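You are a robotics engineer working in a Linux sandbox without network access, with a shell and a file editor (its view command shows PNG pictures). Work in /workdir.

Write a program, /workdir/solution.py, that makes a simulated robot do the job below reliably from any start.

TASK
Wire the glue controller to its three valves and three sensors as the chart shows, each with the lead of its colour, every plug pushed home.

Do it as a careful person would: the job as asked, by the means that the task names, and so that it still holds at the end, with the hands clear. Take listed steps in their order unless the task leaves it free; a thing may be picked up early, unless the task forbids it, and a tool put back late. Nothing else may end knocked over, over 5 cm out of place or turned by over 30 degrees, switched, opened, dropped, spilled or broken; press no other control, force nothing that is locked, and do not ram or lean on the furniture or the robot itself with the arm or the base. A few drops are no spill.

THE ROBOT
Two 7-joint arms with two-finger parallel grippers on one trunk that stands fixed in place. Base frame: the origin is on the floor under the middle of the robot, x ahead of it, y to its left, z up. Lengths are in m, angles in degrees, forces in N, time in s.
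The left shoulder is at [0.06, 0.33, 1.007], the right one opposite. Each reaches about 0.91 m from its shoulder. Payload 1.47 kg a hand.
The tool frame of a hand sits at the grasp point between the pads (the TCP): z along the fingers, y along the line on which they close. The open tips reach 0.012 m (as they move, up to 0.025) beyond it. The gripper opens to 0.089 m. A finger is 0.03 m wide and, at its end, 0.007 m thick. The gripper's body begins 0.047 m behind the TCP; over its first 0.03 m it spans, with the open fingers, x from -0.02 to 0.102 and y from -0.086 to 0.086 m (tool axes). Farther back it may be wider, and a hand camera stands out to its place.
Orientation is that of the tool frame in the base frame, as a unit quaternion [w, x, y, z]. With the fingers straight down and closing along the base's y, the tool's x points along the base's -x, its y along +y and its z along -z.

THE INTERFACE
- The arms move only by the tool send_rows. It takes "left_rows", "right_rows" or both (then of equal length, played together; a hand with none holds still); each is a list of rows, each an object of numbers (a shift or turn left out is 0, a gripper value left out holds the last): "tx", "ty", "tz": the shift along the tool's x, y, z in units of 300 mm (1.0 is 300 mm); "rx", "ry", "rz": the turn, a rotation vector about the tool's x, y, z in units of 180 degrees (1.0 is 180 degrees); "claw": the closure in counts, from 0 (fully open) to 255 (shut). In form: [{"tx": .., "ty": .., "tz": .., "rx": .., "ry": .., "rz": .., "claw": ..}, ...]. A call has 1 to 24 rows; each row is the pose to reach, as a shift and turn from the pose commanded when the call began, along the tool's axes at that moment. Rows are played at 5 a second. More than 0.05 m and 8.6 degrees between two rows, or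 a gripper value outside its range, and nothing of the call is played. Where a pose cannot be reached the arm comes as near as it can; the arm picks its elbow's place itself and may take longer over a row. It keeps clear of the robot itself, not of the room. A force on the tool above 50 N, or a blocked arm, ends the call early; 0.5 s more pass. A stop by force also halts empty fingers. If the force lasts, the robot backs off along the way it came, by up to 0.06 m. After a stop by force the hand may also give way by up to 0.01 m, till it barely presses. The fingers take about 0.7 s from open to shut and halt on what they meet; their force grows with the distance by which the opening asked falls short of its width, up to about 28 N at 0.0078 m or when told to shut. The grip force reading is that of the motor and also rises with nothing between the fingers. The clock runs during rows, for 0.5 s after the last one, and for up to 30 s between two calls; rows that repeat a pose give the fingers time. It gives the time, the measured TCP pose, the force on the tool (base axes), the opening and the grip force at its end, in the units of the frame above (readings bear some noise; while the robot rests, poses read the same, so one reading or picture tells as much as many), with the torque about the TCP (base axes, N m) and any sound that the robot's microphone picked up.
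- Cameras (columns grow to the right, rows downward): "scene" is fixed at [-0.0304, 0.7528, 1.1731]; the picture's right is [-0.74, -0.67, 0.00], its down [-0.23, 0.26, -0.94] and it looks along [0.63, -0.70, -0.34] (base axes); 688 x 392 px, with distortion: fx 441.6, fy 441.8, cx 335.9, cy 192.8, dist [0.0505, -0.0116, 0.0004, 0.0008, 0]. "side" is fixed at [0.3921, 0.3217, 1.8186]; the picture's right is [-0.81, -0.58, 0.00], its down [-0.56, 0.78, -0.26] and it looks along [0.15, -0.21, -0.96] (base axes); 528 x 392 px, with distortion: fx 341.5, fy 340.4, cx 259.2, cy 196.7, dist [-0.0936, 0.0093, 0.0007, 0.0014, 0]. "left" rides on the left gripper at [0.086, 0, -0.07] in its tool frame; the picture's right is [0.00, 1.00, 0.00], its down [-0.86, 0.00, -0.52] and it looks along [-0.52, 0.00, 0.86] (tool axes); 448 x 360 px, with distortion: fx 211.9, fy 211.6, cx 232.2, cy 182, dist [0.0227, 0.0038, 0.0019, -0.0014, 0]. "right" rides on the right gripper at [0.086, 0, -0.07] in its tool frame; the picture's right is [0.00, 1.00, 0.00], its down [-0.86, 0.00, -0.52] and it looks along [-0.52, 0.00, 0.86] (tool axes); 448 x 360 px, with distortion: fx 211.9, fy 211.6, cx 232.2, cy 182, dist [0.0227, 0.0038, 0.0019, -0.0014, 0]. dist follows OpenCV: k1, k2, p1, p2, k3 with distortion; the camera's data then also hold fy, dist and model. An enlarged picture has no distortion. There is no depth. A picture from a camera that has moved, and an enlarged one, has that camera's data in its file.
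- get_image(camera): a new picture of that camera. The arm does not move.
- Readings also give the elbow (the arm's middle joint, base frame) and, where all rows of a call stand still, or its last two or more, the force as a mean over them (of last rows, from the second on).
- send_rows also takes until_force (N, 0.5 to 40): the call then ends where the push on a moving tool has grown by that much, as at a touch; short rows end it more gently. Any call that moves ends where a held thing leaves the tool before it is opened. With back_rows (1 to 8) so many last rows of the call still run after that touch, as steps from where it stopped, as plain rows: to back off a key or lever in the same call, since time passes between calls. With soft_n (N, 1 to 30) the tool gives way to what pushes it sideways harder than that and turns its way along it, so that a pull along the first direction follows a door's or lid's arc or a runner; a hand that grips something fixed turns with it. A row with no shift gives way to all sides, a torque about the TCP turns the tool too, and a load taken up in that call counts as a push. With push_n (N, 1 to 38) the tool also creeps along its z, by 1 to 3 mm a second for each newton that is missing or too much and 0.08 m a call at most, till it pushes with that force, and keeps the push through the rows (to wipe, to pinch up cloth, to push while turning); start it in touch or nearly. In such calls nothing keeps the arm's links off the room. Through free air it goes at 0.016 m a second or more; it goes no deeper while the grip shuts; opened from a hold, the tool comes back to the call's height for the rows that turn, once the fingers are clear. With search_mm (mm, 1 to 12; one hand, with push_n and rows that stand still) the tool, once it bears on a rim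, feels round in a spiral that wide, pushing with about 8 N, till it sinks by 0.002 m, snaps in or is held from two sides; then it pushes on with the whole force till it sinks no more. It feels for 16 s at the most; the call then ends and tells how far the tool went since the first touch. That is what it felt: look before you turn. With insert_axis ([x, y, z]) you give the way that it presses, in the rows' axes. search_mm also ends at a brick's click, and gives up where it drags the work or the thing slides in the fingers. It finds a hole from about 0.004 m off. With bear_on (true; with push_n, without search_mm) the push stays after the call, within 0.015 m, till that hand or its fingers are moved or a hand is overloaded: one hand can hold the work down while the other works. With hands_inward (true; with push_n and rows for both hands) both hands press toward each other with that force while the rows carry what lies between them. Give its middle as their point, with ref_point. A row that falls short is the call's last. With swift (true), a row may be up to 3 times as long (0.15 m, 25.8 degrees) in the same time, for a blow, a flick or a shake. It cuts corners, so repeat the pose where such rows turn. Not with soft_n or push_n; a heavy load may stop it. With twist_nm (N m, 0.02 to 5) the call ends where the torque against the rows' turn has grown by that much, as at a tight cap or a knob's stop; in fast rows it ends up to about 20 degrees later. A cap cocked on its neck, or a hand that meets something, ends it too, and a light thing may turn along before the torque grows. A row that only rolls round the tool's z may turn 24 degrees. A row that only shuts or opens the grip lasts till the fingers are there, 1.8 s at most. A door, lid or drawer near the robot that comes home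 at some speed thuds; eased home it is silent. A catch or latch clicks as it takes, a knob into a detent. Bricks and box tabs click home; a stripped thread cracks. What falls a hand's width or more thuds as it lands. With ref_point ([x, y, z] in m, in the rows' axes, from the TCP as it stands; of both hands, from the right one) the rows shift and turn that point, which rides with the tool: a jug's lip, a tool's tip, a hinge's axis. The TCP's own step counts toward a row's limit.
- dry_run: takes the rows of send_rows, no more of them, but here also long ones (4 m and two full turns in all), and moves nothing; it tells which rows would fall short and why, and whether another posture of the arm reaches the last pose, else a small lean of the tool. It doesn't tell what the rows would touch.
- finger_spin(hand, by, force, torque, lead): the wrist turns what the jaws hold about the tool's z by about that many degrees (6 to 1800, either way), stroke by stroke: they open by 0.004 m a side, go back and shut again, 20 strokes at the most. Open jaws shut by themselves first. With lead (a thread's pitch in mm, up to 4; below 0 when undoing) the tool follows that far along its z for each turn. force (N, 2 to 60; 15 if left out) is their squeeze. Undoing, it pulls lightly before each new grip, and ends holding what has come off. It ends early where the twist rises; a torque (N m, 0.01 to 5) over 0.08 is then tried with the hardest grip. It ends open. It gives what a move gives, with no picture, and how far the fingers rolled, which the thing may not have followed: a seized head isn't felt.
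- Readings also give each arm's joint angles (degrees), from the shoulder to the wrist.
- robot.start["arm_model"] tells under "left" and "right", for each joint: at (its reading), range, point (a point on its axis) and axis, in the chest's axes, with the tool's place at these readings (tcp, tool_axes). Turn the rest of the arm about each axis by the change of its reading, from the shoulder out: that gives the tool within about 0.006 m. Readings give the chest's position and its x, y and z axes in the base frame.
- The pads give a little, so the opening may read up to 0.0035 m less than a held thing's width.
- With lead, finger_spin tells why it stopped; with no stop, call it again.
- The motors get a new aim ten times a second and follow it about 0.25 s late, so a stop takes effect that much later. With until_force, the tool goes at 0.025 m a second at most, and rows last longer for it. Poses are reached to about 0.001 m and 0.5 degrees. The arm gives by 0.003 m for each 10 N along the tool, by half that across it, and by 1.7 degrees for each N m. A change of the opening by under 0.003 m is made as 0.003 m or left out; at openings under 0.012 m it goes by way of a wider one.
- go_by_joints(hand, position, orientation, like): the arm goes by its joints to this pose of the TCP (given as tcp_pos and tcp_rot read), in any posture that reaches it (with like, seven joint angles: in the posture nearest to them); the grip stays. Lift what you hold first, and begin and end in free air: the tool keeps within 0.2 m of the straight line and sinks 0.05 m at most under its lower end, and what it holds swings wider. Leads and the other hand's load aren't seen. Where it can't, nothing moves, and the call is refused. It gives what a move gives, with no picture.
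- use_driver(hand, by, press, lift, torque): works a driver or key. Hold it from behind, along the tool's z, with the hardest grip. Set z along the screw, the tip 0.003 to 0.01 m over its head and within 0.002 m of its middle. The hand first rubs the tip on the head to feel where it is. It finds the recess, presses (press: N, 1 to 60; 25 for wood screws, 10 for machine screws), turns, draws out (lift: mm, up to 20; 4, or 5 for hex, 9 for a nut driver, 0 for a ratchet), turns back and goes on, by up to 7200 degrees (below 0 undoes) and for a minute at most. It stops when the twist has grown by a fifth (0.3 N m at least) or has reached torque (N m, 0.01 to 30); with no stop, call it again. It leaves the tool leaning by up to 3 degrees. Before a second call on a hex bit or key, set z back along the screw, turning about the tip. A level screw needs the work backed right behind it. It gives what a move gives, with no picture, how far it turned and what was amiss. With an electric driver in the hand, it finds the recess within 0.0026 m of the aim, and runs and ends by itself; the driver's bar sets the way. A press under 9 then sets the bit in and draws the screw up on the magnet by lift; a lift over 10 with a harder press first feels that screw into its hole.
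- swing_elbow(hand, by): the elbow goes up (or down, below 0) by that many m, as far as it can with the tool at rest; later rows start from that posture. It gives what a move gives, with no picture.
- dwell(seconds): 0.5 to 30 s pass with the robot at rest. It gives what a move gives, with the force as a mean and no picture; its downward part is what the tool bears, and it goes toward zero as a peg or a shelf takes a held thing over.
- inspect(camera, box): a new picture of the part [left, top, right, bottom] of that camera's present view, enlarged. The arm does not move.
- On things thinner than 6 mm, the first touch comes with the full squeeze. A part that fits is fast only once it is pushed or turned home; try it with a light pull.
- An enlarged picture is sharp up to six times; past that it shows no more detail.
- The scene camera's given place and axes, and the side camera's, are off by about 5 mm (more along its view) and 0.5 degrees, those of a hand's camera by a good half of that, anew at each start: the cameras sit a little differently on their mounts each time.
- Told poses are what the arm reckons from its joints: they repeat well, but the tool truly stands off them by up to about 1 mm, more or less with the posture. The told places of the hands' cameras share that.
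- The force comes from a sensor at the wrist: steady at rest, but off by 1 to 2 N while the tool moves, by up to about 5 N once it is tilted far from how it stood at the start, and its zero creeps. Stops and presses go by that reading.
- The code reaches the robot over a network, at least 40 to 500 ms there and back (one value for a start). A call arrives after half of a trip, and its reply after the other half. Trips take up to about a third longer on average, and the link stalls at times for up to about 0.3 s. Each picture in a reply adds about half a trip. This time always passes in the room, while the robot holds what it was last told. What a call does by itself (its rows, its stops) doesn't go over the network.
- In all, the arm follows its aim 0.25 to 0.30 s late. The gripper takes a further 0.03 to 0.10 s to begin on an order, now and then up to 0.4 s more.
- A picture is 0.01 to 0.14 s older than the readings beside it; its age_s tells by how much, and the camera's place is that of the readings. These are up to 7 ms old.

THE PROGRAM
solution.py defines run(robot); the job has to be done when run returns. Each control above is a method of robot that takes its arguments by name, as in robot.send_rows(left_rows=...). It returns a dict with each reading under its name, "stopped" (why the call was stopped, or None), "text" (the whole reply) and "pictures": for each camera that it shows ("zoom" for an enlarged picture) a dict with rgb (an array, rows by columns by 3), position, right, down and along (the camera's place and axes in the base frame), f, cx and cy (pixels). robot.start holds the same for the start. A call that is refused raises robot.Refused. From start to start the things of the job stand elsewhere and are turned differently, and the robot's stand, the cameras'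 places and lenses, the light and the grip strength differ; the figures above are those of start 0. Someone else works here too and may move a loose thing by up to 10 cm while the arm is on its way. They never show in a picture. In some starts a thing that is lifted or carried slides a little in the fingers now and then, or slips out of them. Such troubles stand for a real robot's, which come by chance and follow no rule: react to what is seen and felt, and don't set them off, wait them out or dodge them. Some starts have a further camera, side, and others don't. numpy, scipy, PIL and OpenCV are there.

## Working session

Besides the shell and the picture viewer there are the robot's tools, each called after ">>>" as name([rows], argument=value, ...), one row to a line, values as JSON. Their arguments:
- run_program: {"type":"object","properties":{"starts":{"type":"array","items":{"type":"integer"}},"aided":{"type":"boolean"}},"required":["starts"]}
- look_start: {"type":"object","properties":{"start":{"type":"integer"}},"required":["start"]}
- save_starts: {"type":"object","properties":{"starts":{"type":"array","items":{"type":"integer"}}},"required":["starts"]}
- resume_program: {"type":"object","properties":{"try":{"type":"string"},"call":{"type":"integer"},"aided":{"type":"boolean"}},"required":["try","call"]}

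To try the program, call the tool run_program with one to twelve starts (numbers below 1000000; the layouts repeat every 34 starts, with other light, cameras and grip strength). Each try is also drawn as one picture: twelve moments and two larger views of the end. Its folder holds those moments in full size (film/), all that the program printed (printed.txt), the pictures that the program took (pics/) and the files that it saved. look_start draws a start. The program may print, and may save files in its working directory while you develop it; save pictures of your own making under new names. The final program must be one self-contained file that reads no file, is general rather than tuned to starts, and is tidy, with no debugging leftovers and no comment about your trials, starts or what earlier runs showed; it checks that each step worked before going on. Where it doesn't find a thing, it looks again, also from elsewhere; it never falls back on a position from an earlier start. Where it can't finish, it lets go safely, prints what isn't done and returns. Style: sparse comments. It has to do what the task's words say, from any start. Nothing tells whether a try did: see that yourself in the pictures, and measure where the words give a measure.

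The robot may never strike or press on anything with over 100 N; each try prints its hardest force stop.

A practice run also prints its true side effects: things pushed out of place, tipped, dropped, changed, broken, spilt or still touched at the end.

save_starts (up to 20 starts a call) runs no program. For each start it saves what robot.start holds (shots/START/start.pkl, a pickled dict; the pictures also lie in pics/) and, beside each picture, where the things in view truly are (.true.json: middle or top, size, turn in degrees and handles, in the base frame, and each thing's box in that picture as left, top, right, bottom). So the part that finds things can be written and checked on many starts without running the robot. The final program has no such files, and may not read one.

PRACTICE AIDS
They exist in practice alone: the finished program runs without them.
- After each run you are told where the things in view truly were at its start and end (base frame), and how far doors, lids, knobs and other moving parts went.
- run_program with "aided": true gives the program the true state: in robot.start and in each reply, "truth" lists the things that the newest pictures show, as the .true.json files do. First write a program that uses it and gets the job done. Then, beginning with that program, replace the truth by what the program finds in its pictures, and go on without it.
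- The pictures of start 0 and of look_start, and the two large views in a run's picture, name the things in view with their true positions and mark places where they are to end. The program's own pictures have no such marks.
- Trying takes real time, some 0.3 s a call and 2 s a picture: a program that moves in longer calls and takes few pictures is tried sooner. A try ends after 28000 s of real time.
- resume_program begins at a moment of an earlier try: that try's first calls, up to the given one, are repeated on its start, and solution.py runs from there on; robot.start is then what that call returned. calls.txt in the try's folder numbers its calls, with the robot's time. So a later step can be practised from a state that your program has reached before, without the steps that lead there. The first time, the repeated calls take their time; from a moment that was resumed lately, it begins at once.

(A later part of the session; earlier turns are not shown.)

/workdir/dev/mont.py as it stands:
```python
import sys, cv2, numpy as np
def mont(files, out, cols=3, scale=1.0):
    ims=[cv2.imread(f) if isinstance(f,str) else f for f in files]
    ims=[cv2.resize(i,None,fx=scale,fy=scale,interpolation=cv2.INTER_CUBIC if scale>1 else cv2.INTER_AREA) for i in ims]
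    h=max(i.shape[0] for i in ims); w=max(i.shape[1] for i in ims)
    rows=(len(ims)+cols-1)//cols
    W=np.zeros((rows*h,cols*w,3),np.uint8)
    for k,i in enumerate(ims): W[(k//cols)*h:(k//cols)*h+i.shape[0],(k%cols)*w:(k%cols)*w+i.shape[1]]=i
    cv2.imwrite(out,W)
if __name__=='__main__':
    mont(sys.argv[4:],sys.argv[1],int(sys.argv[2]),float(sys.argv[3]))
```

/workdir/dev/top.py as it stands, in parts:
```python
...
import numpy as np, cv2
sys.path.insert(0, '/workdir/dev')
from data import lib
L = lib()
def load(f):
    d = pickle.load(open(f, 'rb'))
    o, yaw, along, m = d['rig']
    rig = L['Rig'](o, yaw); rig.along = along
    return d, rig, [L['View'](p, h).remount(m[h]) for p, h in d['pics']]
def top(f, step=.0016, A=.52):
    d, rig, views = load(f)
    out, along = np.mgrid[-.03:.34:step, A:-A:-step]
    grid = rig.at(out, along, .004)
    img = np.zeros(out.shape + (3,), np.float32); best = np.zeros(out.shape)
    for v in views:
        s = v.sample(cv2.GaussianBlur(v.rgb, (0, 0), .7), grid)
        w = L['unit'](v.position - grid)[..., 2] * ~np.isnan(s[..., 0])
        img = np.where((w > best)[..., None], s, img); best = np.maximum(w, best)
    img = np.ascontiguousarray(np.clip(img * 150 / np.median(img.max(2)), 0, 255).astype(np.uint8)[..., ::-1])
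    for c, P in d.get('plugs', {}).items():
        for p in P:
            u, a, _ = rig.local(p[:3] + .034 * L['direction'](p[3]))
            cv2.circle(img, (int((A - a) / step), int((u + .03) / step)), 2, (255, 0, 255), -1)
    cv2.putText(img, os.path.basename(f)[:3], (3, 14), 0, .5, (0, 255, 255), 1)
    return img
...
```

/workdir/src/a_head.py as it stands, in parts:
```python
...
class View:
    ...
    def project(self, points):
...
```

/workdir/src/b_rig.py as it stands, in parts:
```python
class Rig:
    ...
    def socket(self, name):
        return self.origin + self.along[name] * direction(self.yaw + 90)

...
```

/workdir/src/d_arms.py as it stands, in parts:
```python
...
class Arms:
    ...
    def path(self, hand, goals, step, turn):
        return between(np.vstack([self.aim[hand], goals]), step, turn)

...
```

```bash
cd /workdir; cat > dev/sight_show.py <<'EOF'
"""sight_show.py out.png files... : the two views of each sight, with the estimate (magenta), truth (green), socket (cyan)"""
import sys
import numpy as np, cv2
sys.path.insert(0, '/workdir/dev')
from top import load, L
from mont import mont
imgs = []
for f in sys.argv[2:]:
    d, rig, views = load(f)
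    plug = d['plug']; T = [t for t in d['truth'] if t['name'] == d['colour'] + ' plug']
    for v in views:
        img = np.ascontiguousarray(np.clip(v.rgb, 0, 255).astype(np.uint8)[..., ::-1])
        def mark(p, c):
            u, w = v.project(np.array(p)); cv2.drawMarker(img, (int(round(u)), int(round(w))), c, cv2.MARKER_CROSS, 9, 1)
        for s in (.017, .027): mark(plug[:3] + s * L['direction'](*plug[3:]), (255, 0, 255))
        if T:
            t = min(T, key=lambda t: np.linalg.norm(np.array(t['centre']) - plug[:3]))
            for s in (.017, .027): mark(np.array(t['centre']) + s * L['direction'](plug[3], 0), (0, 255, 0))
        mark(rig.socket(d['socket']), (255, 255, 0))
        cv2.putText(img, f.split('/')[-1][:4] + v.hand, (3, 14), 0, .5, (0, 255, 255), 1)
        print(f, v.hand, img.shape, v.focal.round(), 'tint', d['tints'][v.hand])
        imgs.append(cv2.resize(img, (448, 360)))
mont(imgs, sys.argv[1], 4)
EOF
python3 dev/sight_show.py /tmp/a.png runs/026_start56/{051,144,310,465,933,244}_sight.pkl; grep -a sight runs/026_start56/log.txt | cut -c1-200; grep -a 'rig \|touch' runs/026_start56/log.txt
```

```text
runs/026_start56/051_sight.pkl right (358, 448, 3) [491. 491.] tint [169.19336 155.50537 130.75   ]
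runs/026_start56/051_sight.pkl left (358, 448, 3) [1249. 1249.] tint [167.5     158.125   131.71484]
runs/026_start56/144_sight.pkl right (358, 448, 3) [491. 491.] tint [174.5664  161.0498  135.32617]
runs/026_start56/144_sight.pkl left (358, 448, 3) [1249. 1249.] tint [158.5625  149.6875  125.15625]
runs/026_start56/310_sight.pkl right (358, 448, 3) [491. 491.] tint [180.58154 167.48145 141.01758]
runs/026_start56/310_sight.pkl left (358, 448, 3) [1249. 1249.] tint [161.8706  152.      126.72412]
runs/026_start56/465_sight.pkl left (358, 448, 3) [476. 476.] tint [174.48828 164.05664 136.83203]
runs/026_start56/465_sight.pkl right (358, 448, 3) [1251. 1251.] tint [185.125   171.5625  144.42969]
runs/026_start56/933_sight.pkl left (358, 448, 3) [476. 476.] tint [167.9375  157.875   132.00195]
runs/026_start56/933_sight.pkl right (358, 448, 3) [1251. 1251.] tint [184.10596 170.4336  142.90918]
runs/026_start56/244_sight.pkl left (358, 448, 3) [476. 476.] tint [164.68164 154.99219 129.6211 ]
runs/026_start56/244_sight.pkl right (358, 448, 3) [1271. 1271.] tint [186.      171.73096 145.     ]
[51 85] sight est-exp [-3.1  0.1  2.7 -0.  -1.2] tilt -1.0 socket [0.8 0.5 0. ] [True, False] [0.29 0.81] true-est [3.0, -0.9, -2.2] tilt 0
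[57 91] sight est-exp [ 0.1  0.4  0.3  0.  -0.4] tilt -0.6 socket [0.9 0.8 0. ] [True, False] [0.29 0.77] true-est [3.7, -0.9, -2.8] tilt 0
[86 122] sight est-exp [-0.2 -0.4 -1.2 -0.   3.7] tilt 3.0 socket [0.8 0.8 0. ] [True, False] [0.28 0.6 ] true-est [3.3, -0.6, -0.7] tilt 0
[144 248] sight est-exp [-2.9 -0.3  3.   0.  -2. ] tilt -2.1 socket [0.8 0.  0. ] [True, False] [0.26 0.81] true-est [2.9, -0.3, -2.1] tilt -2
[150 253] sight est-exp [-0.6  0.5  1.2  0.  -1. ] tilt -1.5 socket [0.4 0.3 0. ] [True, False] [0.31 0.82] true-est [3.1, -0.3, -2.9] tilt -1
[181 287] sight est-exp [ 0.3 -0.1  0.2  0.   0.3] tilt -1.2 socket [0.4 0.5 0. ] [True, False] [0.28 0.77] true-est [3.2, 0.3, -2.4] tilt 0
[244 424] sight est-exp [ 1.5  0.1 -0.9  0.  -3.8] tilt -4.1 socket [-1.8 -0.9  0. ] [True, True] [0.4  0.61] true-est [2.4, 0.7, -0.8] tilt -3
[276 466] sight est-exp [-0.3 -0.1  0.9  0.  -1.6] tilt -1.6 socket [-1.4 -3.1  0. ] [True, True] [0.27 0.58] true-est [1.8, 0.4, -0.9] tilt 0
[310 531] sight est-exp [-4.5 -0.   2.6 -0.   0.3] tilt 0.2 socket [0.7 0.8 0. ] [True, False] [0.24 0.76] true-est [3.8, -0.2, -2.3] tilt 1
[316 537] sight est-exp [ 0.   0.3 -0.8  0.   1.6] tilt 1.4 socket [1. 1. 0.] [True, False] [0.24 0.74] true-est [3.4, -0.6, -2.0] tilt 1
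[346 571] sight est-exp [-0.6 -0.  -0.1 -0.   0.6] tilt 1.9 socket [0.5 1.  0. ] [True, False] [0.22 0.81] true-est [3.6, -0.6, -2.3] tilt 2
[408 703] sight est-exp [-2.1 -0.1 -0.3 -0.   0.3] tilt 0.6 socket [1.2 1.5 0. ] [True, True] [0.57 0.73] true-est [-0.4, -0.1, 0.5] tilt 0
[439 767] sight est-exp [-6.3 -0.3  1.1 -0.   3. ] tilt 3.1 socket [0.8 1.  0. ] [True, False] [0.23 0.66] true-est [3.3, -0.2, -0.8] tilt 0
[465 820] sight est-exp [-2.4  0.2 -0.4 -0.   9.5] tilt 9.4 socket [-1.9  0.   0. ] [True, True] [0.56 0.25] true-est [4.3, -0.0, 2.5] tilt 4
[475 831] sight est-exp [-0.8 -0.5 -1.5 -0.   2.3] tilt 10.9 socket [-2.1 -0.2  0. ] [True, True] [0.57 0.24] true-est [3.8, 0.5, 2.5] tilt 4
[514 873] sight est-exp [ 2.2  0.3  3.8  0.  -9.2] tilt 1.0 socket [-1.9 -0.2  0. ] [True, True] [0.42 0.57] true-est [2.5, 0.3, -0.7] tilt 3
[549 943] sight est-exp [-5.4  0.   2.1 -0.   0.1] tilt -0.0 socket [0.8 1.  0. ] [True, False] [0.26 0.67] no truth
[555 949] sight est-exp [ 0.4 -0.1 -0.1 -0.  -0.7] tilt -0.9 socket [1.2 1.1 0. ] [True, False] [0.22 0.73] no truth
[588 986] sight est-exp [-0.5  0.4  0.4 -0.  -0.7] tilt -1.3 socket [1.2 1.1 0. ] [True, False] [0.23 0.76] no truth
[651 1118] sight est-exp [-3.1 -0.3  5.1 -0.   0.4] tilt 0.4 socket [1.  1.3 0. ] [True, False] [0.23 0.65] no truth
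[659 1126] sight est-exp [-0.4 -0.2 -0.4  0.   4.1] tilt 4.0 socket [0.6 1.  0. ] [True, False] [0.29 0.67] no truth
[691 1218] sight est-exp [ 0.3 -0.   0.5 -0.  -0.5] tilt -0.4 socket [-2.  -0.2  0. ] [True, True] [0.39 0.54] true-est [2.8, 0.2, -0.8] tilt 1
[724 1292] sight est-exp [-1.   0.6  2.8 -0.  -3.7] tilt -3.6 socket [1.1 1.5 0. ] [True, True] [0.49 0.65] true-est [0.5, -0.6, -0.6] tilt -3
[758 1362] sight est-exp [-0.3  0.6  1.5 -0.  -1. ] tilt -0.8 socket [-2.2 -0.4  0. ] [True, True] [0.44 0.51] true-est [2.4, 0.5, -0.7] tilt 1
[789 1401] sight est-exp [-0.1  0.1 -0.6  0.  -1.3] tilt -1.3 socket [-1.9 -1.7  0. ] [True, True] [0.36 0.54] true-est [2.2, 0.6, -0.5] tilt 0
[822 1463] sight est-exp [-1.  -0.5 -1.8 -0.   5.4] tilt 5.5 socket [-1.5 -2.7  0. ] [True, True] [0.69 0.24] true-est [3.5, 1.2, 1.8] tilt 0
[857 1524] sight est-exp [-2.2  0.3 -2.7 -0.   6. ] tilt 5.8 socket [-1.6 -0.7  0. ] [True, True] [0.7  0.24] true-est [3.6, 0.6, 2.4] tilt 0
[901 1607] sight est-exp [-6.1 -0.3  3.  -0.  -0.5] tilt -0.3 socket [1.3 1.3 0. ] [True, False] [0.2  0.65] no truth
[933 1700] sight est-exp [-1.   0.2 -2.2 -0.   6.7] tilt 6.8 socket [-1.9  0.   0. ] [True, True] [0.68 0.19] no truth
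[943 1710] sight est-exp [-0.4 -0.4 -0.1 -0.  -0.2] tilt 4.8 socket [-2.  0.  0.] [True, True] [0.72 0.2 ] no truth
[987 1758] sight est-exp [-0.2  0.1 -0.4 -0.  -1.1] tilt 3.8 socket [-2.3 -0.2  0. ] [True, True] [0.73 0.22] no truth
[1063 1898] sight est-exp [-0.7  0.  -0.1 -0.   1.2] tilt 1.2 socket [-2.4  0.   0. ] [True, True] [0.69 0.23] no truth
[1095 1960] sight est-exp [ 1.8  0.2  1.   0.  -0.8] tilt -1.0 socket [1.5 1.6 0. ] [True, True] [0.52 0.72] no truth
[25 26] touch left [0.7402] 0.7370 [-0.1  0.   0.8]
[28 32] touch right [0.7402 0.7402] 0.7370 [-0.6  0.   0.8]
[29 34] rig [ 0.631  -0.1302  0.7922] -0.0400 [-0.2316  0.7696 -1.9315  6.9267 -2.3115  1.8581] [-0.1281 -1.3667 -3.5343  0.8037 -3.8589  2.9399]
```

View /tmp/a.png

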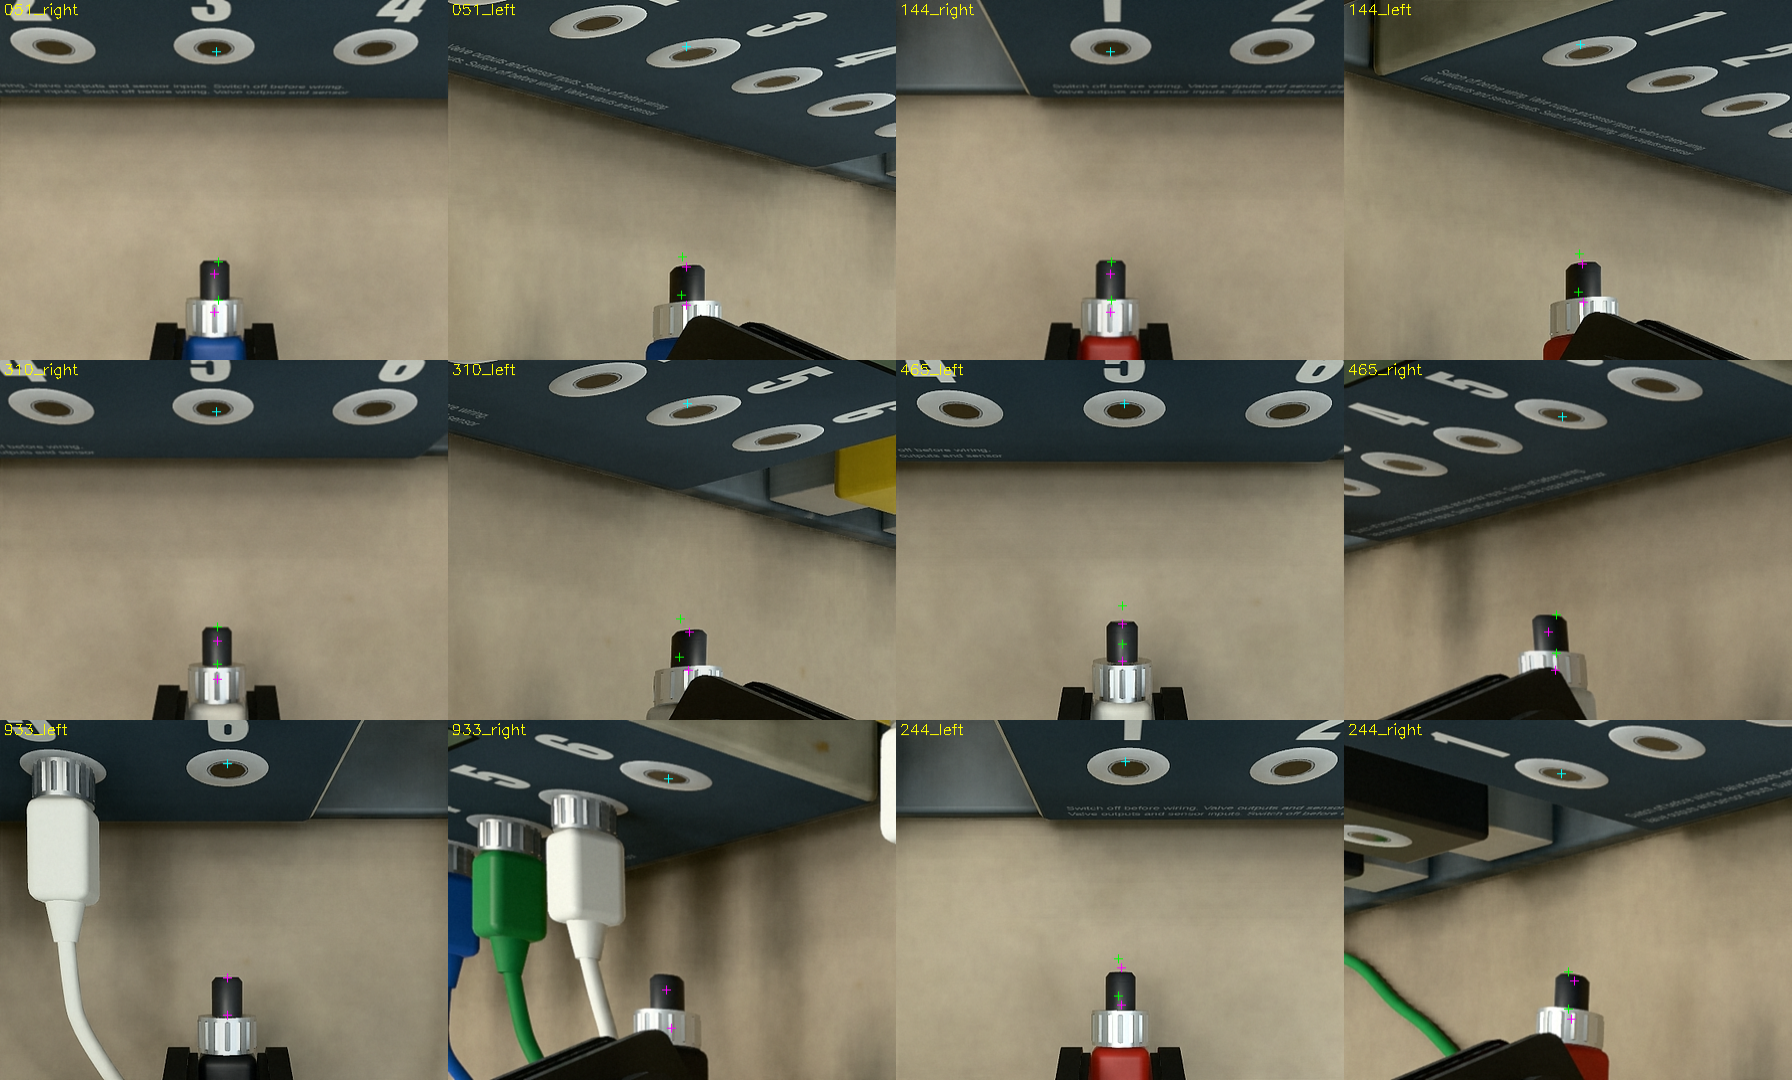

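```bash
cd /workdir; ls runs/026_start56/pics | head -50; cat dev/data.py; head -30 runs/026_start56/calls.txt | cut -c1-160; cat runs/026_start56/pics/$(ls runs/026_start56/pics | grep json | sed -n 6p) | head -c 900; grep -a ' rig ' runs/02[456]*/log.txt | cut -c6-220
```

```text
000_left.json
000_left.png
000_right.json
000_right.png
000_scene.json
000_scene.png
000_side.json
000_side.png
002_zoom.json
002_zoom.png
003_zoom.json
003_zoom.png
004_zoom.json
004_zoom.png
005_zoom.json
005_zoom.png
008_left.json
008_left.png
009_right.json
009_right.png
011_left.json
011_left.png
012_right.json
012_right.png
014_left.json
014_left.png
015_right.json
015_right.png
023_zoom.json
023_zoom.png
024_zoom.json
024_zoom.png
025_zoom.json
025_zoom.png
026_zoom.json
026_zoom.png
037_zoom.json
037_zoom.png
038_zoom.json
038_zoom.png
039_zoom.json
039_zoom.png
040_zoom.json
040_zoom.png
044_zoom.json
044_zoom.png
046_zoom.json
046_zoom.png
061_zoom.json
061_zoom.png
import sys, glob, pickle, os
import numpy as np
def lib(*parts):
    ns = {}
    for p in parts or sorted(glob.glob('/workdir/src/[a-z]_*.py')):
        exec(compile(open(p).read(), p, 'exec'), ns)
    return ns
def old_store(L, s):
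    """runs/010 data in the survey's form"""
    import json, cv2
    f = f'/tmp/store010_{s}.pkl'
    if os.path.exists(f): return pickle.load(open(f, 'rb'))
    st = {}
    for n in 'rl0 rl1 rr0 rr1 ml0 ml1 mr0 mr1'.split():
        r = pickle.load(open(f'/workdir/runs/010_start{s}/{n}.pkl', 'rb'))
        st[n] = dict(pic=r['pictures']['zoom'], hand='left' if n[1] == 'l' else 'right', truth=r['truth'])
    for h in ('left', 'right'):
        p = json.load(open(f'/workdir/runs/010_start{s}/pics/000_{h}.json')); p['rgb'] = cv2.imread(f'/workdir/runs/010_start{s}/pics/000_{h}.png')[..., ::-1].copy()
        st['s' + h[0]] = dict(pic=p, hand=h)
    V = {n: L['View'](d['pic'], d['hand']) for n, d in st.items()}
    rig = L['find_rig']([V[n] for n in V if n[0] == 'r'])
    m, seen = L['calibrate'](rig, [V[n] for n in V if n[0] in 'rs'])
    st['rig'] = (rig.origin, rig.yaw, rig.along, m)
    pickle.dump(st, open(f, 'wb'))
    return st
def stores(L):
    for s in (4, 6, 9, 13, 14, 17, 19, 20, 21, 22): yield s, old_store(L, s)
    for f in sorted(glob.glob('/workdir/runs/012*/store.pkl')): yield int(f.split('start')[1].split('/')[0]), pickle.load(open(f, 'rb'))
def unpack(L, st):
    o, yaw, along, m = st['rig']
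    rig = L['Rig'](o, yaw); rig.along = along
    return rig, {n: L['View'](d['pic'], d['hand']).remount(m[d['hand']]) for n, d in st.items() if n != 'rig'}
def true_plugs(st, keys):
    T = {(t['name'].split()[0], tuple(t['centre'])) for n in keys for t in st[n]['truth'] if 'plug' in t['name']}
    return sorted(T)
1 2.6 s send_rows
2 2.7 s inspect
3 2.8 s inspect
4 2.9 s inspect
5 3.1 s inspect
6 5.8 s send_rows
7 5.9 s get_image
8 6.1 s get_image
9 7.0 s send_rows
10 7.0 s get_image
11 7.4 s get_image
12 8.2 s send_rows
13 8.3 s get_image
14 8.5 s get_image
15 10.9 s send_rows
16 12.0 s send_rows
17 14.9 s go_by_joints
18 16.1 s send_rows
19 19.9 s go_by_joints
20 19.9 s inspect
21 20.1 s inspect
22 20.3 s inspect
23 20.4 s inspect
24 24.0 s send_rows
25 26.2 s send_rows
26 27.6 s send_rows
27 29.9 s send_rows
28 32.0 s send_rows
29 33.5 s send_rows
30 36.7 s send_rows
{"position": [0.3832, 0.0505, 1.1466], "right": [-0.9225, 0.3861, 0.0024], "down": [0.3746, 0.8934, 0.2479], "along": [0.0935, 0.2295, -0.9687], "f": 384.7, "cx": 63.3, "cy": 325.7, "age_s": 0.044}024_start13/log.txt:[25 35] rig [ 0.6817 -0.0305  0.7923] 0.1379 [ 0.8489 -2.8193 -2.3915 11.3066 -1.4144  2.7776] [ 3.3129  0.2432  0.2536 -2.8619  5.5412  6.9581]
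024_start17/log.txt:[25 32] rig [ 0.6809 -0.1308  0.7913] 0.1563 [-1.7443  1.8975 -2.8242  3.3867  4.7916 -1.2873] [-2.288   2.5104  2.8804 -2.8709 -0.14    0.732 ]
024_start18/log.txt:[25 42] rig [ 0.6805 -0.0283  0.7926] -0.1124 [-1.3959  3.0914 -2.7155 -3.2586 -0.0478  1.1291] [-0.8079  1.1038  4.3951  0.5496 -2.6555 -4.4636]
024_start23/log.txt:[25 36] rig [ 0.6809 -0.0294  0.7907] 0.0478 [ 2.8275 -1.1457  3.2408  7.2366  3.7625  2.8472] [ 2.6726 -1.5025 -3.0229  0.1985 -0.1974 -4.9142]
024_start24/log.txt:[25 36] rig [ 0.6804 -0.0304  0.7922] 0.2323 [ 1.6208 -2.3533  1.2494  2.5634 -5.0804  6.236 ] [ 1.125   3.7108 -5.5724  0.2796  5.029   4.0326]
024_start25/log.txt:[25 42] rig [0.5816 0.0198 0.7923] 0.1101 [ 3.4288 -0.621  -1.4564  2.9666 -0.9957 -4.6591] [ 2.203  -2.2298 -1.8658 -1.7779  0.7285  3.6173]
024_start26/log.txt:[25 37] rig [ 0.5815 -0.1298  0.7925] 0.1578 [-0.5618  0.9102  0.3506  5.1983 -2.2683  3.1919] [-1.7596 -2.0802  6.3638  1.0275 -5.5899  0.6601]
024_start27/log.txt:[25 36] rig [ 0.6308 -0.0298  0.7921] 0.0614 [ 0.7665 -0.3457 -2.7048 -0.7833  2.4526  2.4955] [-0.5091  4.7276  4.4007  0.0359 -0.2889 -4.9384]
025_start1/log.txt:[25 43] rig [ 0.5814 -0.0305  0.7919] -0.1341 [ 1.0702  2.2354  1.2582  4.9077  5.2899 -4.0994] [ 0.3961 -2.9372 -5.567   5.2682 -1.2002 -3.807 ]
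025_start2/log.txt:[25 40] rig [0.6305 0.0704 0.7917] 0.0076 [ 2.636  -2.6804  3.4054  0.2441  2.6472 -0.7128] [ 1.2741  1.0953 -3.4394  0.644   1.4141  1.2804]
025_start28/log.txt:[25 34] rig [ 0.6819 -0.0295  0.7922] 0.0585 [ 2.8042  0.4516  1.8474  2.4618 -0.3343  0.8326] [-1.8337  1.3256  5.7253 -0.2351 -5.6389  3.127 ]
025_start29/log.txt:[25 35] rig [ 0.5809 -0.0304  0.7918] -0.1055 [ 1.8821  2.0783 -1.1011  2.5645 -4.5919 -1.9759] [-3.0134 -0.43   -3.7332 -0.3263 -4.8299  1.5832]
025_start3/log.txt:[25 42] rig [ 0.5811 -0.0802  0.7922] 0.0976 [ 2.3274  0.8003 -4.6312 -1.6155 -8.6186  2.1733] [-0.6483  0.2516  0.4175 -0.9255  1.3536  0.9477]
025_start30/log.txt:[25 32] rig [0.6813 0.02   0.7918] -0.0956 [ 3.8284 -1.1514  2.1178 -3.1353 -0.5349 -2.3738] [ 0.3876 -3.5341  0.4847  0.3207 -1.8513  1.0198]
025_start31/log.txt:[26 45] rig [ 0.7314 -0.1304  0.7924] 0.1832 [-0.7624 -0.4826 -7.3021  1.6039  3.5972  7.9987] [ 0.8954  4.0826  3.3671  0.3419 -0.8571  2.9079]
025_start32/log.txt:[25 38] rig [ 0.6308 -0.0789  0.7922] 0.1409 [-1.6865  1.591  -4.1289  6.1705  0.6833 -0.3607] [-1.9547  0.5512  1.0488  1.9097 -1.3101 -0.2829]
025_start33/log.txt:[25 36] rig [ 0.6298 -0.079   0.7921] -0.0711 [ 0.0122  1.4084 -3.4898 -0.7543 -3.5584  0.04  ] [ 4.6008 -0.893  -1.5502 -9.5925  5.623  -8.0897]
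026_start37/log.txt:[25 36] rig [ 0.5813 -0.0778  0.7926] -0.1665 [ 0.7465  0.6295 -3.2957  1.0748  2.4061 -7.4099] [-1.7786  0.1629 -4.1471  8.4261 -3.7613 -3.2823]
026_start38/log.txt:[25 42] rig [0.6295 0.0194 0.7917] 0.2696 [ 2.7322 -2.33   -4.6696  3.625   2.2209  9.0528] [-0.7927  0.349  -2.5626 -0.2758 -3.0942 -0.9917]
026_start39/log.txt:[25 40] rig [0.5807 0.0197 0.7923] 0.0331 [-1.4935  0.2846 -4.8398  9.4068 -4.6621 -2.2011] [-0.7105  1.1144  0.222   2.6632  1.0306 -2.6909]
026_start40/log.txt:[25 43] rig [ 0.6809 -0.0306  0.7919] 0.1243 [-3.7112 -2.7648 -6.7505  3.9903 -0.1129  4.7351] [ 1.3375  2.2365  4.5232 -0.5284 -1.3713  6.8317]
026_start41/log.txt:[25 37] rig [ 0.6817 -0.0805  0.7904] -0.1393 [ 1.611   1.012  -1.0811  0.6314  0.7485  0.5057] [-3.2122 -2.1954 -2.1075  9.105   2.0572 -5.7935]
026_start42/log.txt:[25 41] rig [0.6818 0.0696 0.7925] 0.0834 [-0.1336  1.4127 -5.5314  2.9765  0.3183 -1.431 ] [-0.3005 -1.7093  0.8126 -1.2897  0.5629  3.2121]
026_start44/log.txt:[25 36] rig [0.5812 0.0198 0.7924] 0.1442 [ 2.6542  1.798  -9.0857  1.1014  1.1052  3.0764] [ 4.9415  4.0698  1.3144  2.0325  2.349  -0.1303]
026_start45/log.txt:[25 43] rig [ 0.6306 -0.0805  0.7922] 0.1832 [ 0.3306  0.867  -6.5455  5.8876 -2.1881  6.3583] [ 1.5229  2.2118 -0.4627 -5.2439  3.4085  6.326 ]
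026_start53/log.txt:[25 34] rig [ 0.681  -0.0779  0.7921] 0.1327 [ 1.69    2.3167 -0.2994 -0.2418 -6.0175 -1.2913] [-0.4626  0.2086 -0.4203  3.9469  0.1555  3.9372]
026_start54/log.txt:[25 33] rig [0.5812 0.0699 0.7924] 0.0906 [ 3.6831 -1.3546  3.44    1.1659  2.5143  3.6579] [ 2.7598 -2.4251 -0.6017  4.9241 -0.2573  4.4006]
026_start55/log.txt:[25 41] rig [ 0.5819 -0.0803  0.7923] 0.2899 [-0.2253  2.5972 -3.1197  5.0972  2.3737  5.2273] [-1.6398 -2.7758 -0.0793  0.8349 -0.0616  0.722 ]
026_start56/log.txt:[29 34] rig [ 0.631  -0.1302  0.7922] -0.0400 [-0.2316  0.7696 -1.9315  6.9267 -2.3115  1.8581] [-0.1281 -1.3667 -3.5343  0.8037 -3.8589  2.9399]
```

```bash
cd /workdir; head -24 runs/026_start56/log.txt | cut -c1-230; cat > dev/cal.py <<'EOF'
"""cal.py runs... : redo the calibration offline"""
import sys, glob, json, re, os
import numpy as np, cv2
sys.path.insert(0, '/workdir/dev')
from top import L
np.set_printoptions(suppress=True, precision=2, linewidth=200)
def pic(f):
    p = json.load(open(f)); p['rgb'] = cv2.imread(f[:-4] + 'png')[..., ::-1].copy(); return p
def rig_views(run):
    F = sorted((f for f in glob.glob(run + '/pics/*.json') if 'true' not in f), key=lambda f: int(os.path.basename(f).split('_')[0]))
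    F = [f for f in F if 'scene' not in f and 'side' not in f][:12]
    hands = ['left', 'right', 'left', 'left', 'right', 'right'] + ['left', 'right'] * 3
    return [L['View'](pic(f), h) for f, h in zip(F, hands)], F
def table_of(run):
    l = [l for l in open(run + '/log.txt') if ' touch ' in l][-1]
    return np.mean([float(x) for x in l.split('[')[2].split(']')[0].split()])
if __name__ == '__main__':
    for run in sys.argv[1:]:
        views, F = rig_views(run)
        rig = L['find_rig'](views[:6]); print(run, rig.origin * 1e3, rig.yaw)
        for table in (None, table_of(run)):
            m, seen = L['calibrate'](rig, views, table)
            print(rig.origin * 1e3, rig.yaw, m['left'] * 1e3, m['right'] * 1e3)
            for v, f in zip(views, F):
                s = ''
                for n in L['PATTERN']:
                    p = L['locate_socket'](v, rig.socket(n), rig.yaw, .008)
                    s += '     .     ' if p is None else '%5.1f,%5.1f' % tuple((p - rig.socket(n))[1:] * 1e3)
                print(f.split('/')[-1][:9], v.hand[0], s)
EOF
python3 dev/cal.py runs/026_start56
```

```text
[1 3]    mv l [0.44, 0.22, 1.0, 0.0, 45.0, 0.0] err [-32.4, -112.1, 56.6, -112.6, -28.2, -0.1] F [0.0, 0.0, 0.0] w 0.0887 [23, -14, 0, 118, 17, 76, -94]  
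[1 3]    mv r [0.44, -0.28, 1.0, 0.0, 45.0, 0.0] err [22.7, -63.2, 37.5, 116.8, -29.1, 0.1] F [0.0, -0.2, 0.0] w 0.0887 [-140, -93, 41, 103, 78, 154, 175]  
[6 6]    mv l [0.459, 0.027, 0.908, 0.5, 30.0, -30.0] err [-47.1, 76.3, 140.3, -106.0, -12.1, 28.1] F [0.4, 0.1, 0.3] w 0.0887 [23, -13, 1, 119, 19, 74, -87]  
[6 6]    mv r [0.461, -0.293, 0.908, 0.5, 30.0, 30.0] err [1.0, -49.4, 130.2, 116.2, -14.0, -30.1] F [0.1, -0.1, 0.1] w 0.0887 [-140, -93, 41, 103, 78, 154, 175]  
[9 7]    mv l [0.457, 0.197, 0.908, 0.5, 30.0, 30.0] err [-42.4, -86.8, 131.0, -98.9, -11.3, -29.8] F [0.0, -0.1, 0.1] w 0.0887 [22, -16, 1, 124, 20, 68, -83]  
[9 7]    mv r [0.463, -0.463, 0.908, 0.5, 30.0, -30.0] err [-0.6, 119.2, 129.3, 115.7, -14.1, 29.9] F [0.2, -0.1, 0.0] w 0.0887 [-141, -94, 40, 103, 79, 155, 175]  
[12 8]    mv l [0.468, 0.137, 0.908, -69.5, 30.0, 0.0] err [-40.9, -20.1, 98.1, -21.8, -8.7, 0.3] F [0.0, -0.2, 0.0] w 0.0887 [21, -16, 0, 131, 23, 60, -81]  
[12 8]    mv r [0.472, -0.403, 0.908, 70.5, 30.0, 0.0] err [-10.1, 59.3, 129.3, 45.7, -14.0, -0.1] F [0.1, -0.2, 0.1] w 0.0887 [-141, -94, 40, 103, 79, 155, 175]  
[15 11]    mv l [0.386, 0.13, 1.037, 0.049, 22.0, 0.0] err [37.8, -12.8, -28.3, -83.7, -0.7, 0.2] F [-0.1, 0.1, 0.0] w 0.0887 [20, -19, 2, 133, 23, 57, -73]  
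[15 11]    mv r [0.386, -0.39, 1.037, 0.049, 22.0, 0.0] err [76.0, 46.0, 0.3, 116.2, -6.0, -0.1] F [0.2, -0.2, -0.1] w 0.0887 [-141, -94, 40, 103, 79, 155, 175]  
[16 12]    mv l [0.386, 0.13, 1.037, -83.691, 21.311, 0.215] err  F [0.4, -0.1, 0.0] w 0.0887 [20, -28, 2, 136, 22, 63, -71]  
[17 15]    unwound left [19.2, -34.3, 15.9, 141.7, -4.1, 53.4, 35.9] [-0.0004  0.0003  0.0002 -0.0059 -0.099   0.225 ] None
[18 16]    mv r [0.386, -0.39, 1.037, 116.238, 16.011, -0.06] err  F [0.1, -0.3, 0.2] w 0.0887 [-140, -93, 41, 113, 60, 150, 155]  
[19 20]    unwound right [12.3, -50.8, -19.7, 150.8, -16.7, 56.7, 2.9] [ 0.0001  0.0005 -0.0004  0.1536  0.1475 -0.1565] None
[23 20] MAP red:(108 -237 58),(63 -266 55) yel:(250 231 -98),(200 225 -97) blu:(122 -53 113),(76 -34 111) gre:(133 242 -124),(92 214 -125) whi:(156 -215 103),(210 -222 98) bla:(216 -75 -86),(166 -71 -87)
[24 24]    mv l [0.471, 0.145, 0.78, 0.049, 30.0, 0.0] err  F [0.1, -0.1, -0.6] w 0.0196 [-17, 16, 38, 141, -101, 18, 115]  
[25 26]    mv l [0.471, 0.145, 0.754, 0.049, 30.0, 0.0] err [-0.1, -0.7, 15.7, -0.1, 0.3, -0.2] F [-0.1, 0.0, 0.8] w 0.0196 [-16, 18, 38, 141, -104, 20, 117] stopped in row 8 (left hand): the force on the tool changed by as much a
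[25 26] touch left [0.7402] 0.7370 [-0.1  0.   0.8]
[26 28]    mv l [0.471, 0.145, 0.868, 0.049, 30.0, 0.0] err  F [0.4, 0.0, 0.1] w 0.0196 [-16, -6, 39, 150, -45, 11, 67]  
[27 30]    mv r [0.511, -0.32, 0.78, 0.049, 30.0, 0.0] err  F [-0.1, 0.2, 0.5] w 0.0196 [17, 15, -19, 155, -14, -20, 15]  
[28 32]    mv r [0.511, -0.32, 0.754, 0.049, 30.0, 0.0] err [1.0, 0.4, 15.7, 0.0, 0.0, -0.1] F [-0.6, 0.0, 0.8] w 0.0196 [17, 18, -18, 154, -14, -22, 15] stopped in row 8 (right hand): the force on the tool changed by as much as w
[28 32] touch right [0.7402 0.7402] 0.7370 [-0.6  0.   0.8]
[29 34]    mv r [0.511, -0.32, 0.868, 0.049, 30.0, 0.0] err  F [-0.4, 0.2, 0.7] w 0.0196 [24, -5, -28, 155, -27, 0, 22]  
[29 34] rig [ 0.631  -0.1302  0.7922] -0.0400 [-0.2316  0.7696 -1.9315  6.9267 -2.3115  1.8581] [-0.1281 -1.3667 -3.5343  0.8037 -3.8589  2.9399]
runs/026_start56 [ 630. -132.  790.] 0.5
[ 631.13 -129.86  788.96] 0.04941641884835086 [-0.94  0.1   1.99  5.37 -3.14  3.08] [ 1.18 -2.24 -0.    0.37 -2.89  4.46]
000_left. l   0.2,  0.0  0.2,  0.0  0.0,  0.0 -0.2,  0.0  0.0,  0.0  0.0,  0.0  0.0, -0.2 -0.2, -0.2 -0.2,  0.0 -0.2,  0.0 -0.2, -0.2     .     
000_right r      .          .          .       0.2, -0.2 -0.2,  0.0  0.0,  0.2  0.0,  0.0  0.0,  0.0 -0.2,  0.0  0.0,  0.2  0.0,  0.2  0.0,  0.5
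002_zoom. l      .          .          .       0.0, -0.2  0.0, -0.2  0.0, -0.2  0.2, -0.2     .          .          .          .          .     
003_zoom. l      .          .          .          .          .          .          .          .          .          .          .          .     
004_zoom. r      .          .          .          .          .          .          .          .          .          .          .          .     
005_zoom. r      .          .          .          .          .       0.0,  0.2  0.0,  0.2  0.2,  0.2  0.2,  0.2     .          .          .     
008_left. l      .       0.0,  0.2 -0.2,  0.2  0.2,  0.5  0.0,  0.5  0.0,  0.8     .          .          .          .          .          .     
009_right r      .          .          .          .          .       0.2, -0.5  0.2, -0.2  0.2, -0.5  0.2, -0.2  0.2, -0.2  0.0, -0.5  0.2, -0.2
011_left. l      .      -0.2,  0.2 -0.2,  0.0  0.2,  0.0  0.2,  0.0  0.2,  0.0     .          .          .          .          .          .     
012_right r      .          .          .          .          .       0.0,  0.0  0.0,  0.0  0.0,  0.0 -0.2,  0.0  0.0,  0.0  0.0, -0.2 -0.2,  0.0
014_left. l      .       0.2, -0.8  0.0, -0.5  0.0, -0.2 -0.2, -0.2     .          .          .          .          .          .          .     
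015_right r      .          .          .          .          .       0.0,  0.0  0.0,  0.2 -0.2,  0.2  0.0,  0.0  0.0,  0.0  0.0,  0.0  0.0,  0.2
[ 630.98 -130.18  792.19] -0.039990015194599514 [-0.23  0.77 -1.93  6.93 -2.31  1.86] [-0.13 -1.37 -3.53  0.8  -3.86  2.94]
000_left. l   0.2, -0.2  0.2,  0.0  0.2, -0.2  0.0,  0.0  0.0,  0.0  0.0, -0.2  0.0, -0.2 -0.2, -0.5 -0.2,  0.0 -0.2, -0.2 -0.5, -0.5     .     
000_right r      .          .          .       0.5, -0.5  0.0, -0.2  0.0,  0.0 -0.2,  0.0 -0.2,  0.0 -0.2, -0.2 -0.2,  0.0  0.0,  0.0  0.0,  0.2
002_zoom. l      .          .          .       0.0,  0.0  0.2,  0.0  0.0, -0.2  0.2, -0.2     .          .          .          .          .     
003_zoom. l      .          .          .          .          .          .          .          .          .          .          .          .     
004_zoom. r      .          .          .          .          .          .          .          .          .          .          .          .     
005_zoom. r      .          .          .          .          .       0.0,  0.2  0.0,  0.2  0.2,  0.2  0.2,  0.2     .          .          .     
008_left. l      .      -0.2,  0.8 -0.2,  0.5  0.2,  0.8  0.0,  0.8  0.2,  0.8     .          .          .          .          .          .     
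009_right r      .          .          .          .          .       0.2, -0.5  0.0, -0.2  0.2, -0.5  0.2, -0.2  0.2, -0.2  0.2, -0.2  0.2, -0.2
011_left. l      .      -0.2,  0.2  0.0,  0.0  0.0,  0.0  0.2,  0.0  0.0, -0.2     .          .          .          .          .          .     
012_right r      .          .          .          .          .       0.0,  0.0  0.0,  0.0 -0.2,  0.0 -0.2,  0.0  0.0,  0.0  0.0,  0.0  0.0,  0.2
014_left. l      .       0.2, -0.8  0.2, -0.5  0.0, -0.5  0.0, -0.5     .          .          .          .          .          .          .     
015_right r      .          .          .          .          .      -0.2,  0.2  0.0,  0.2 -0.2,  0.2 -0.2,  0.2  0.0,  0.0  0.0,  0.2  0.0,  0.2
```

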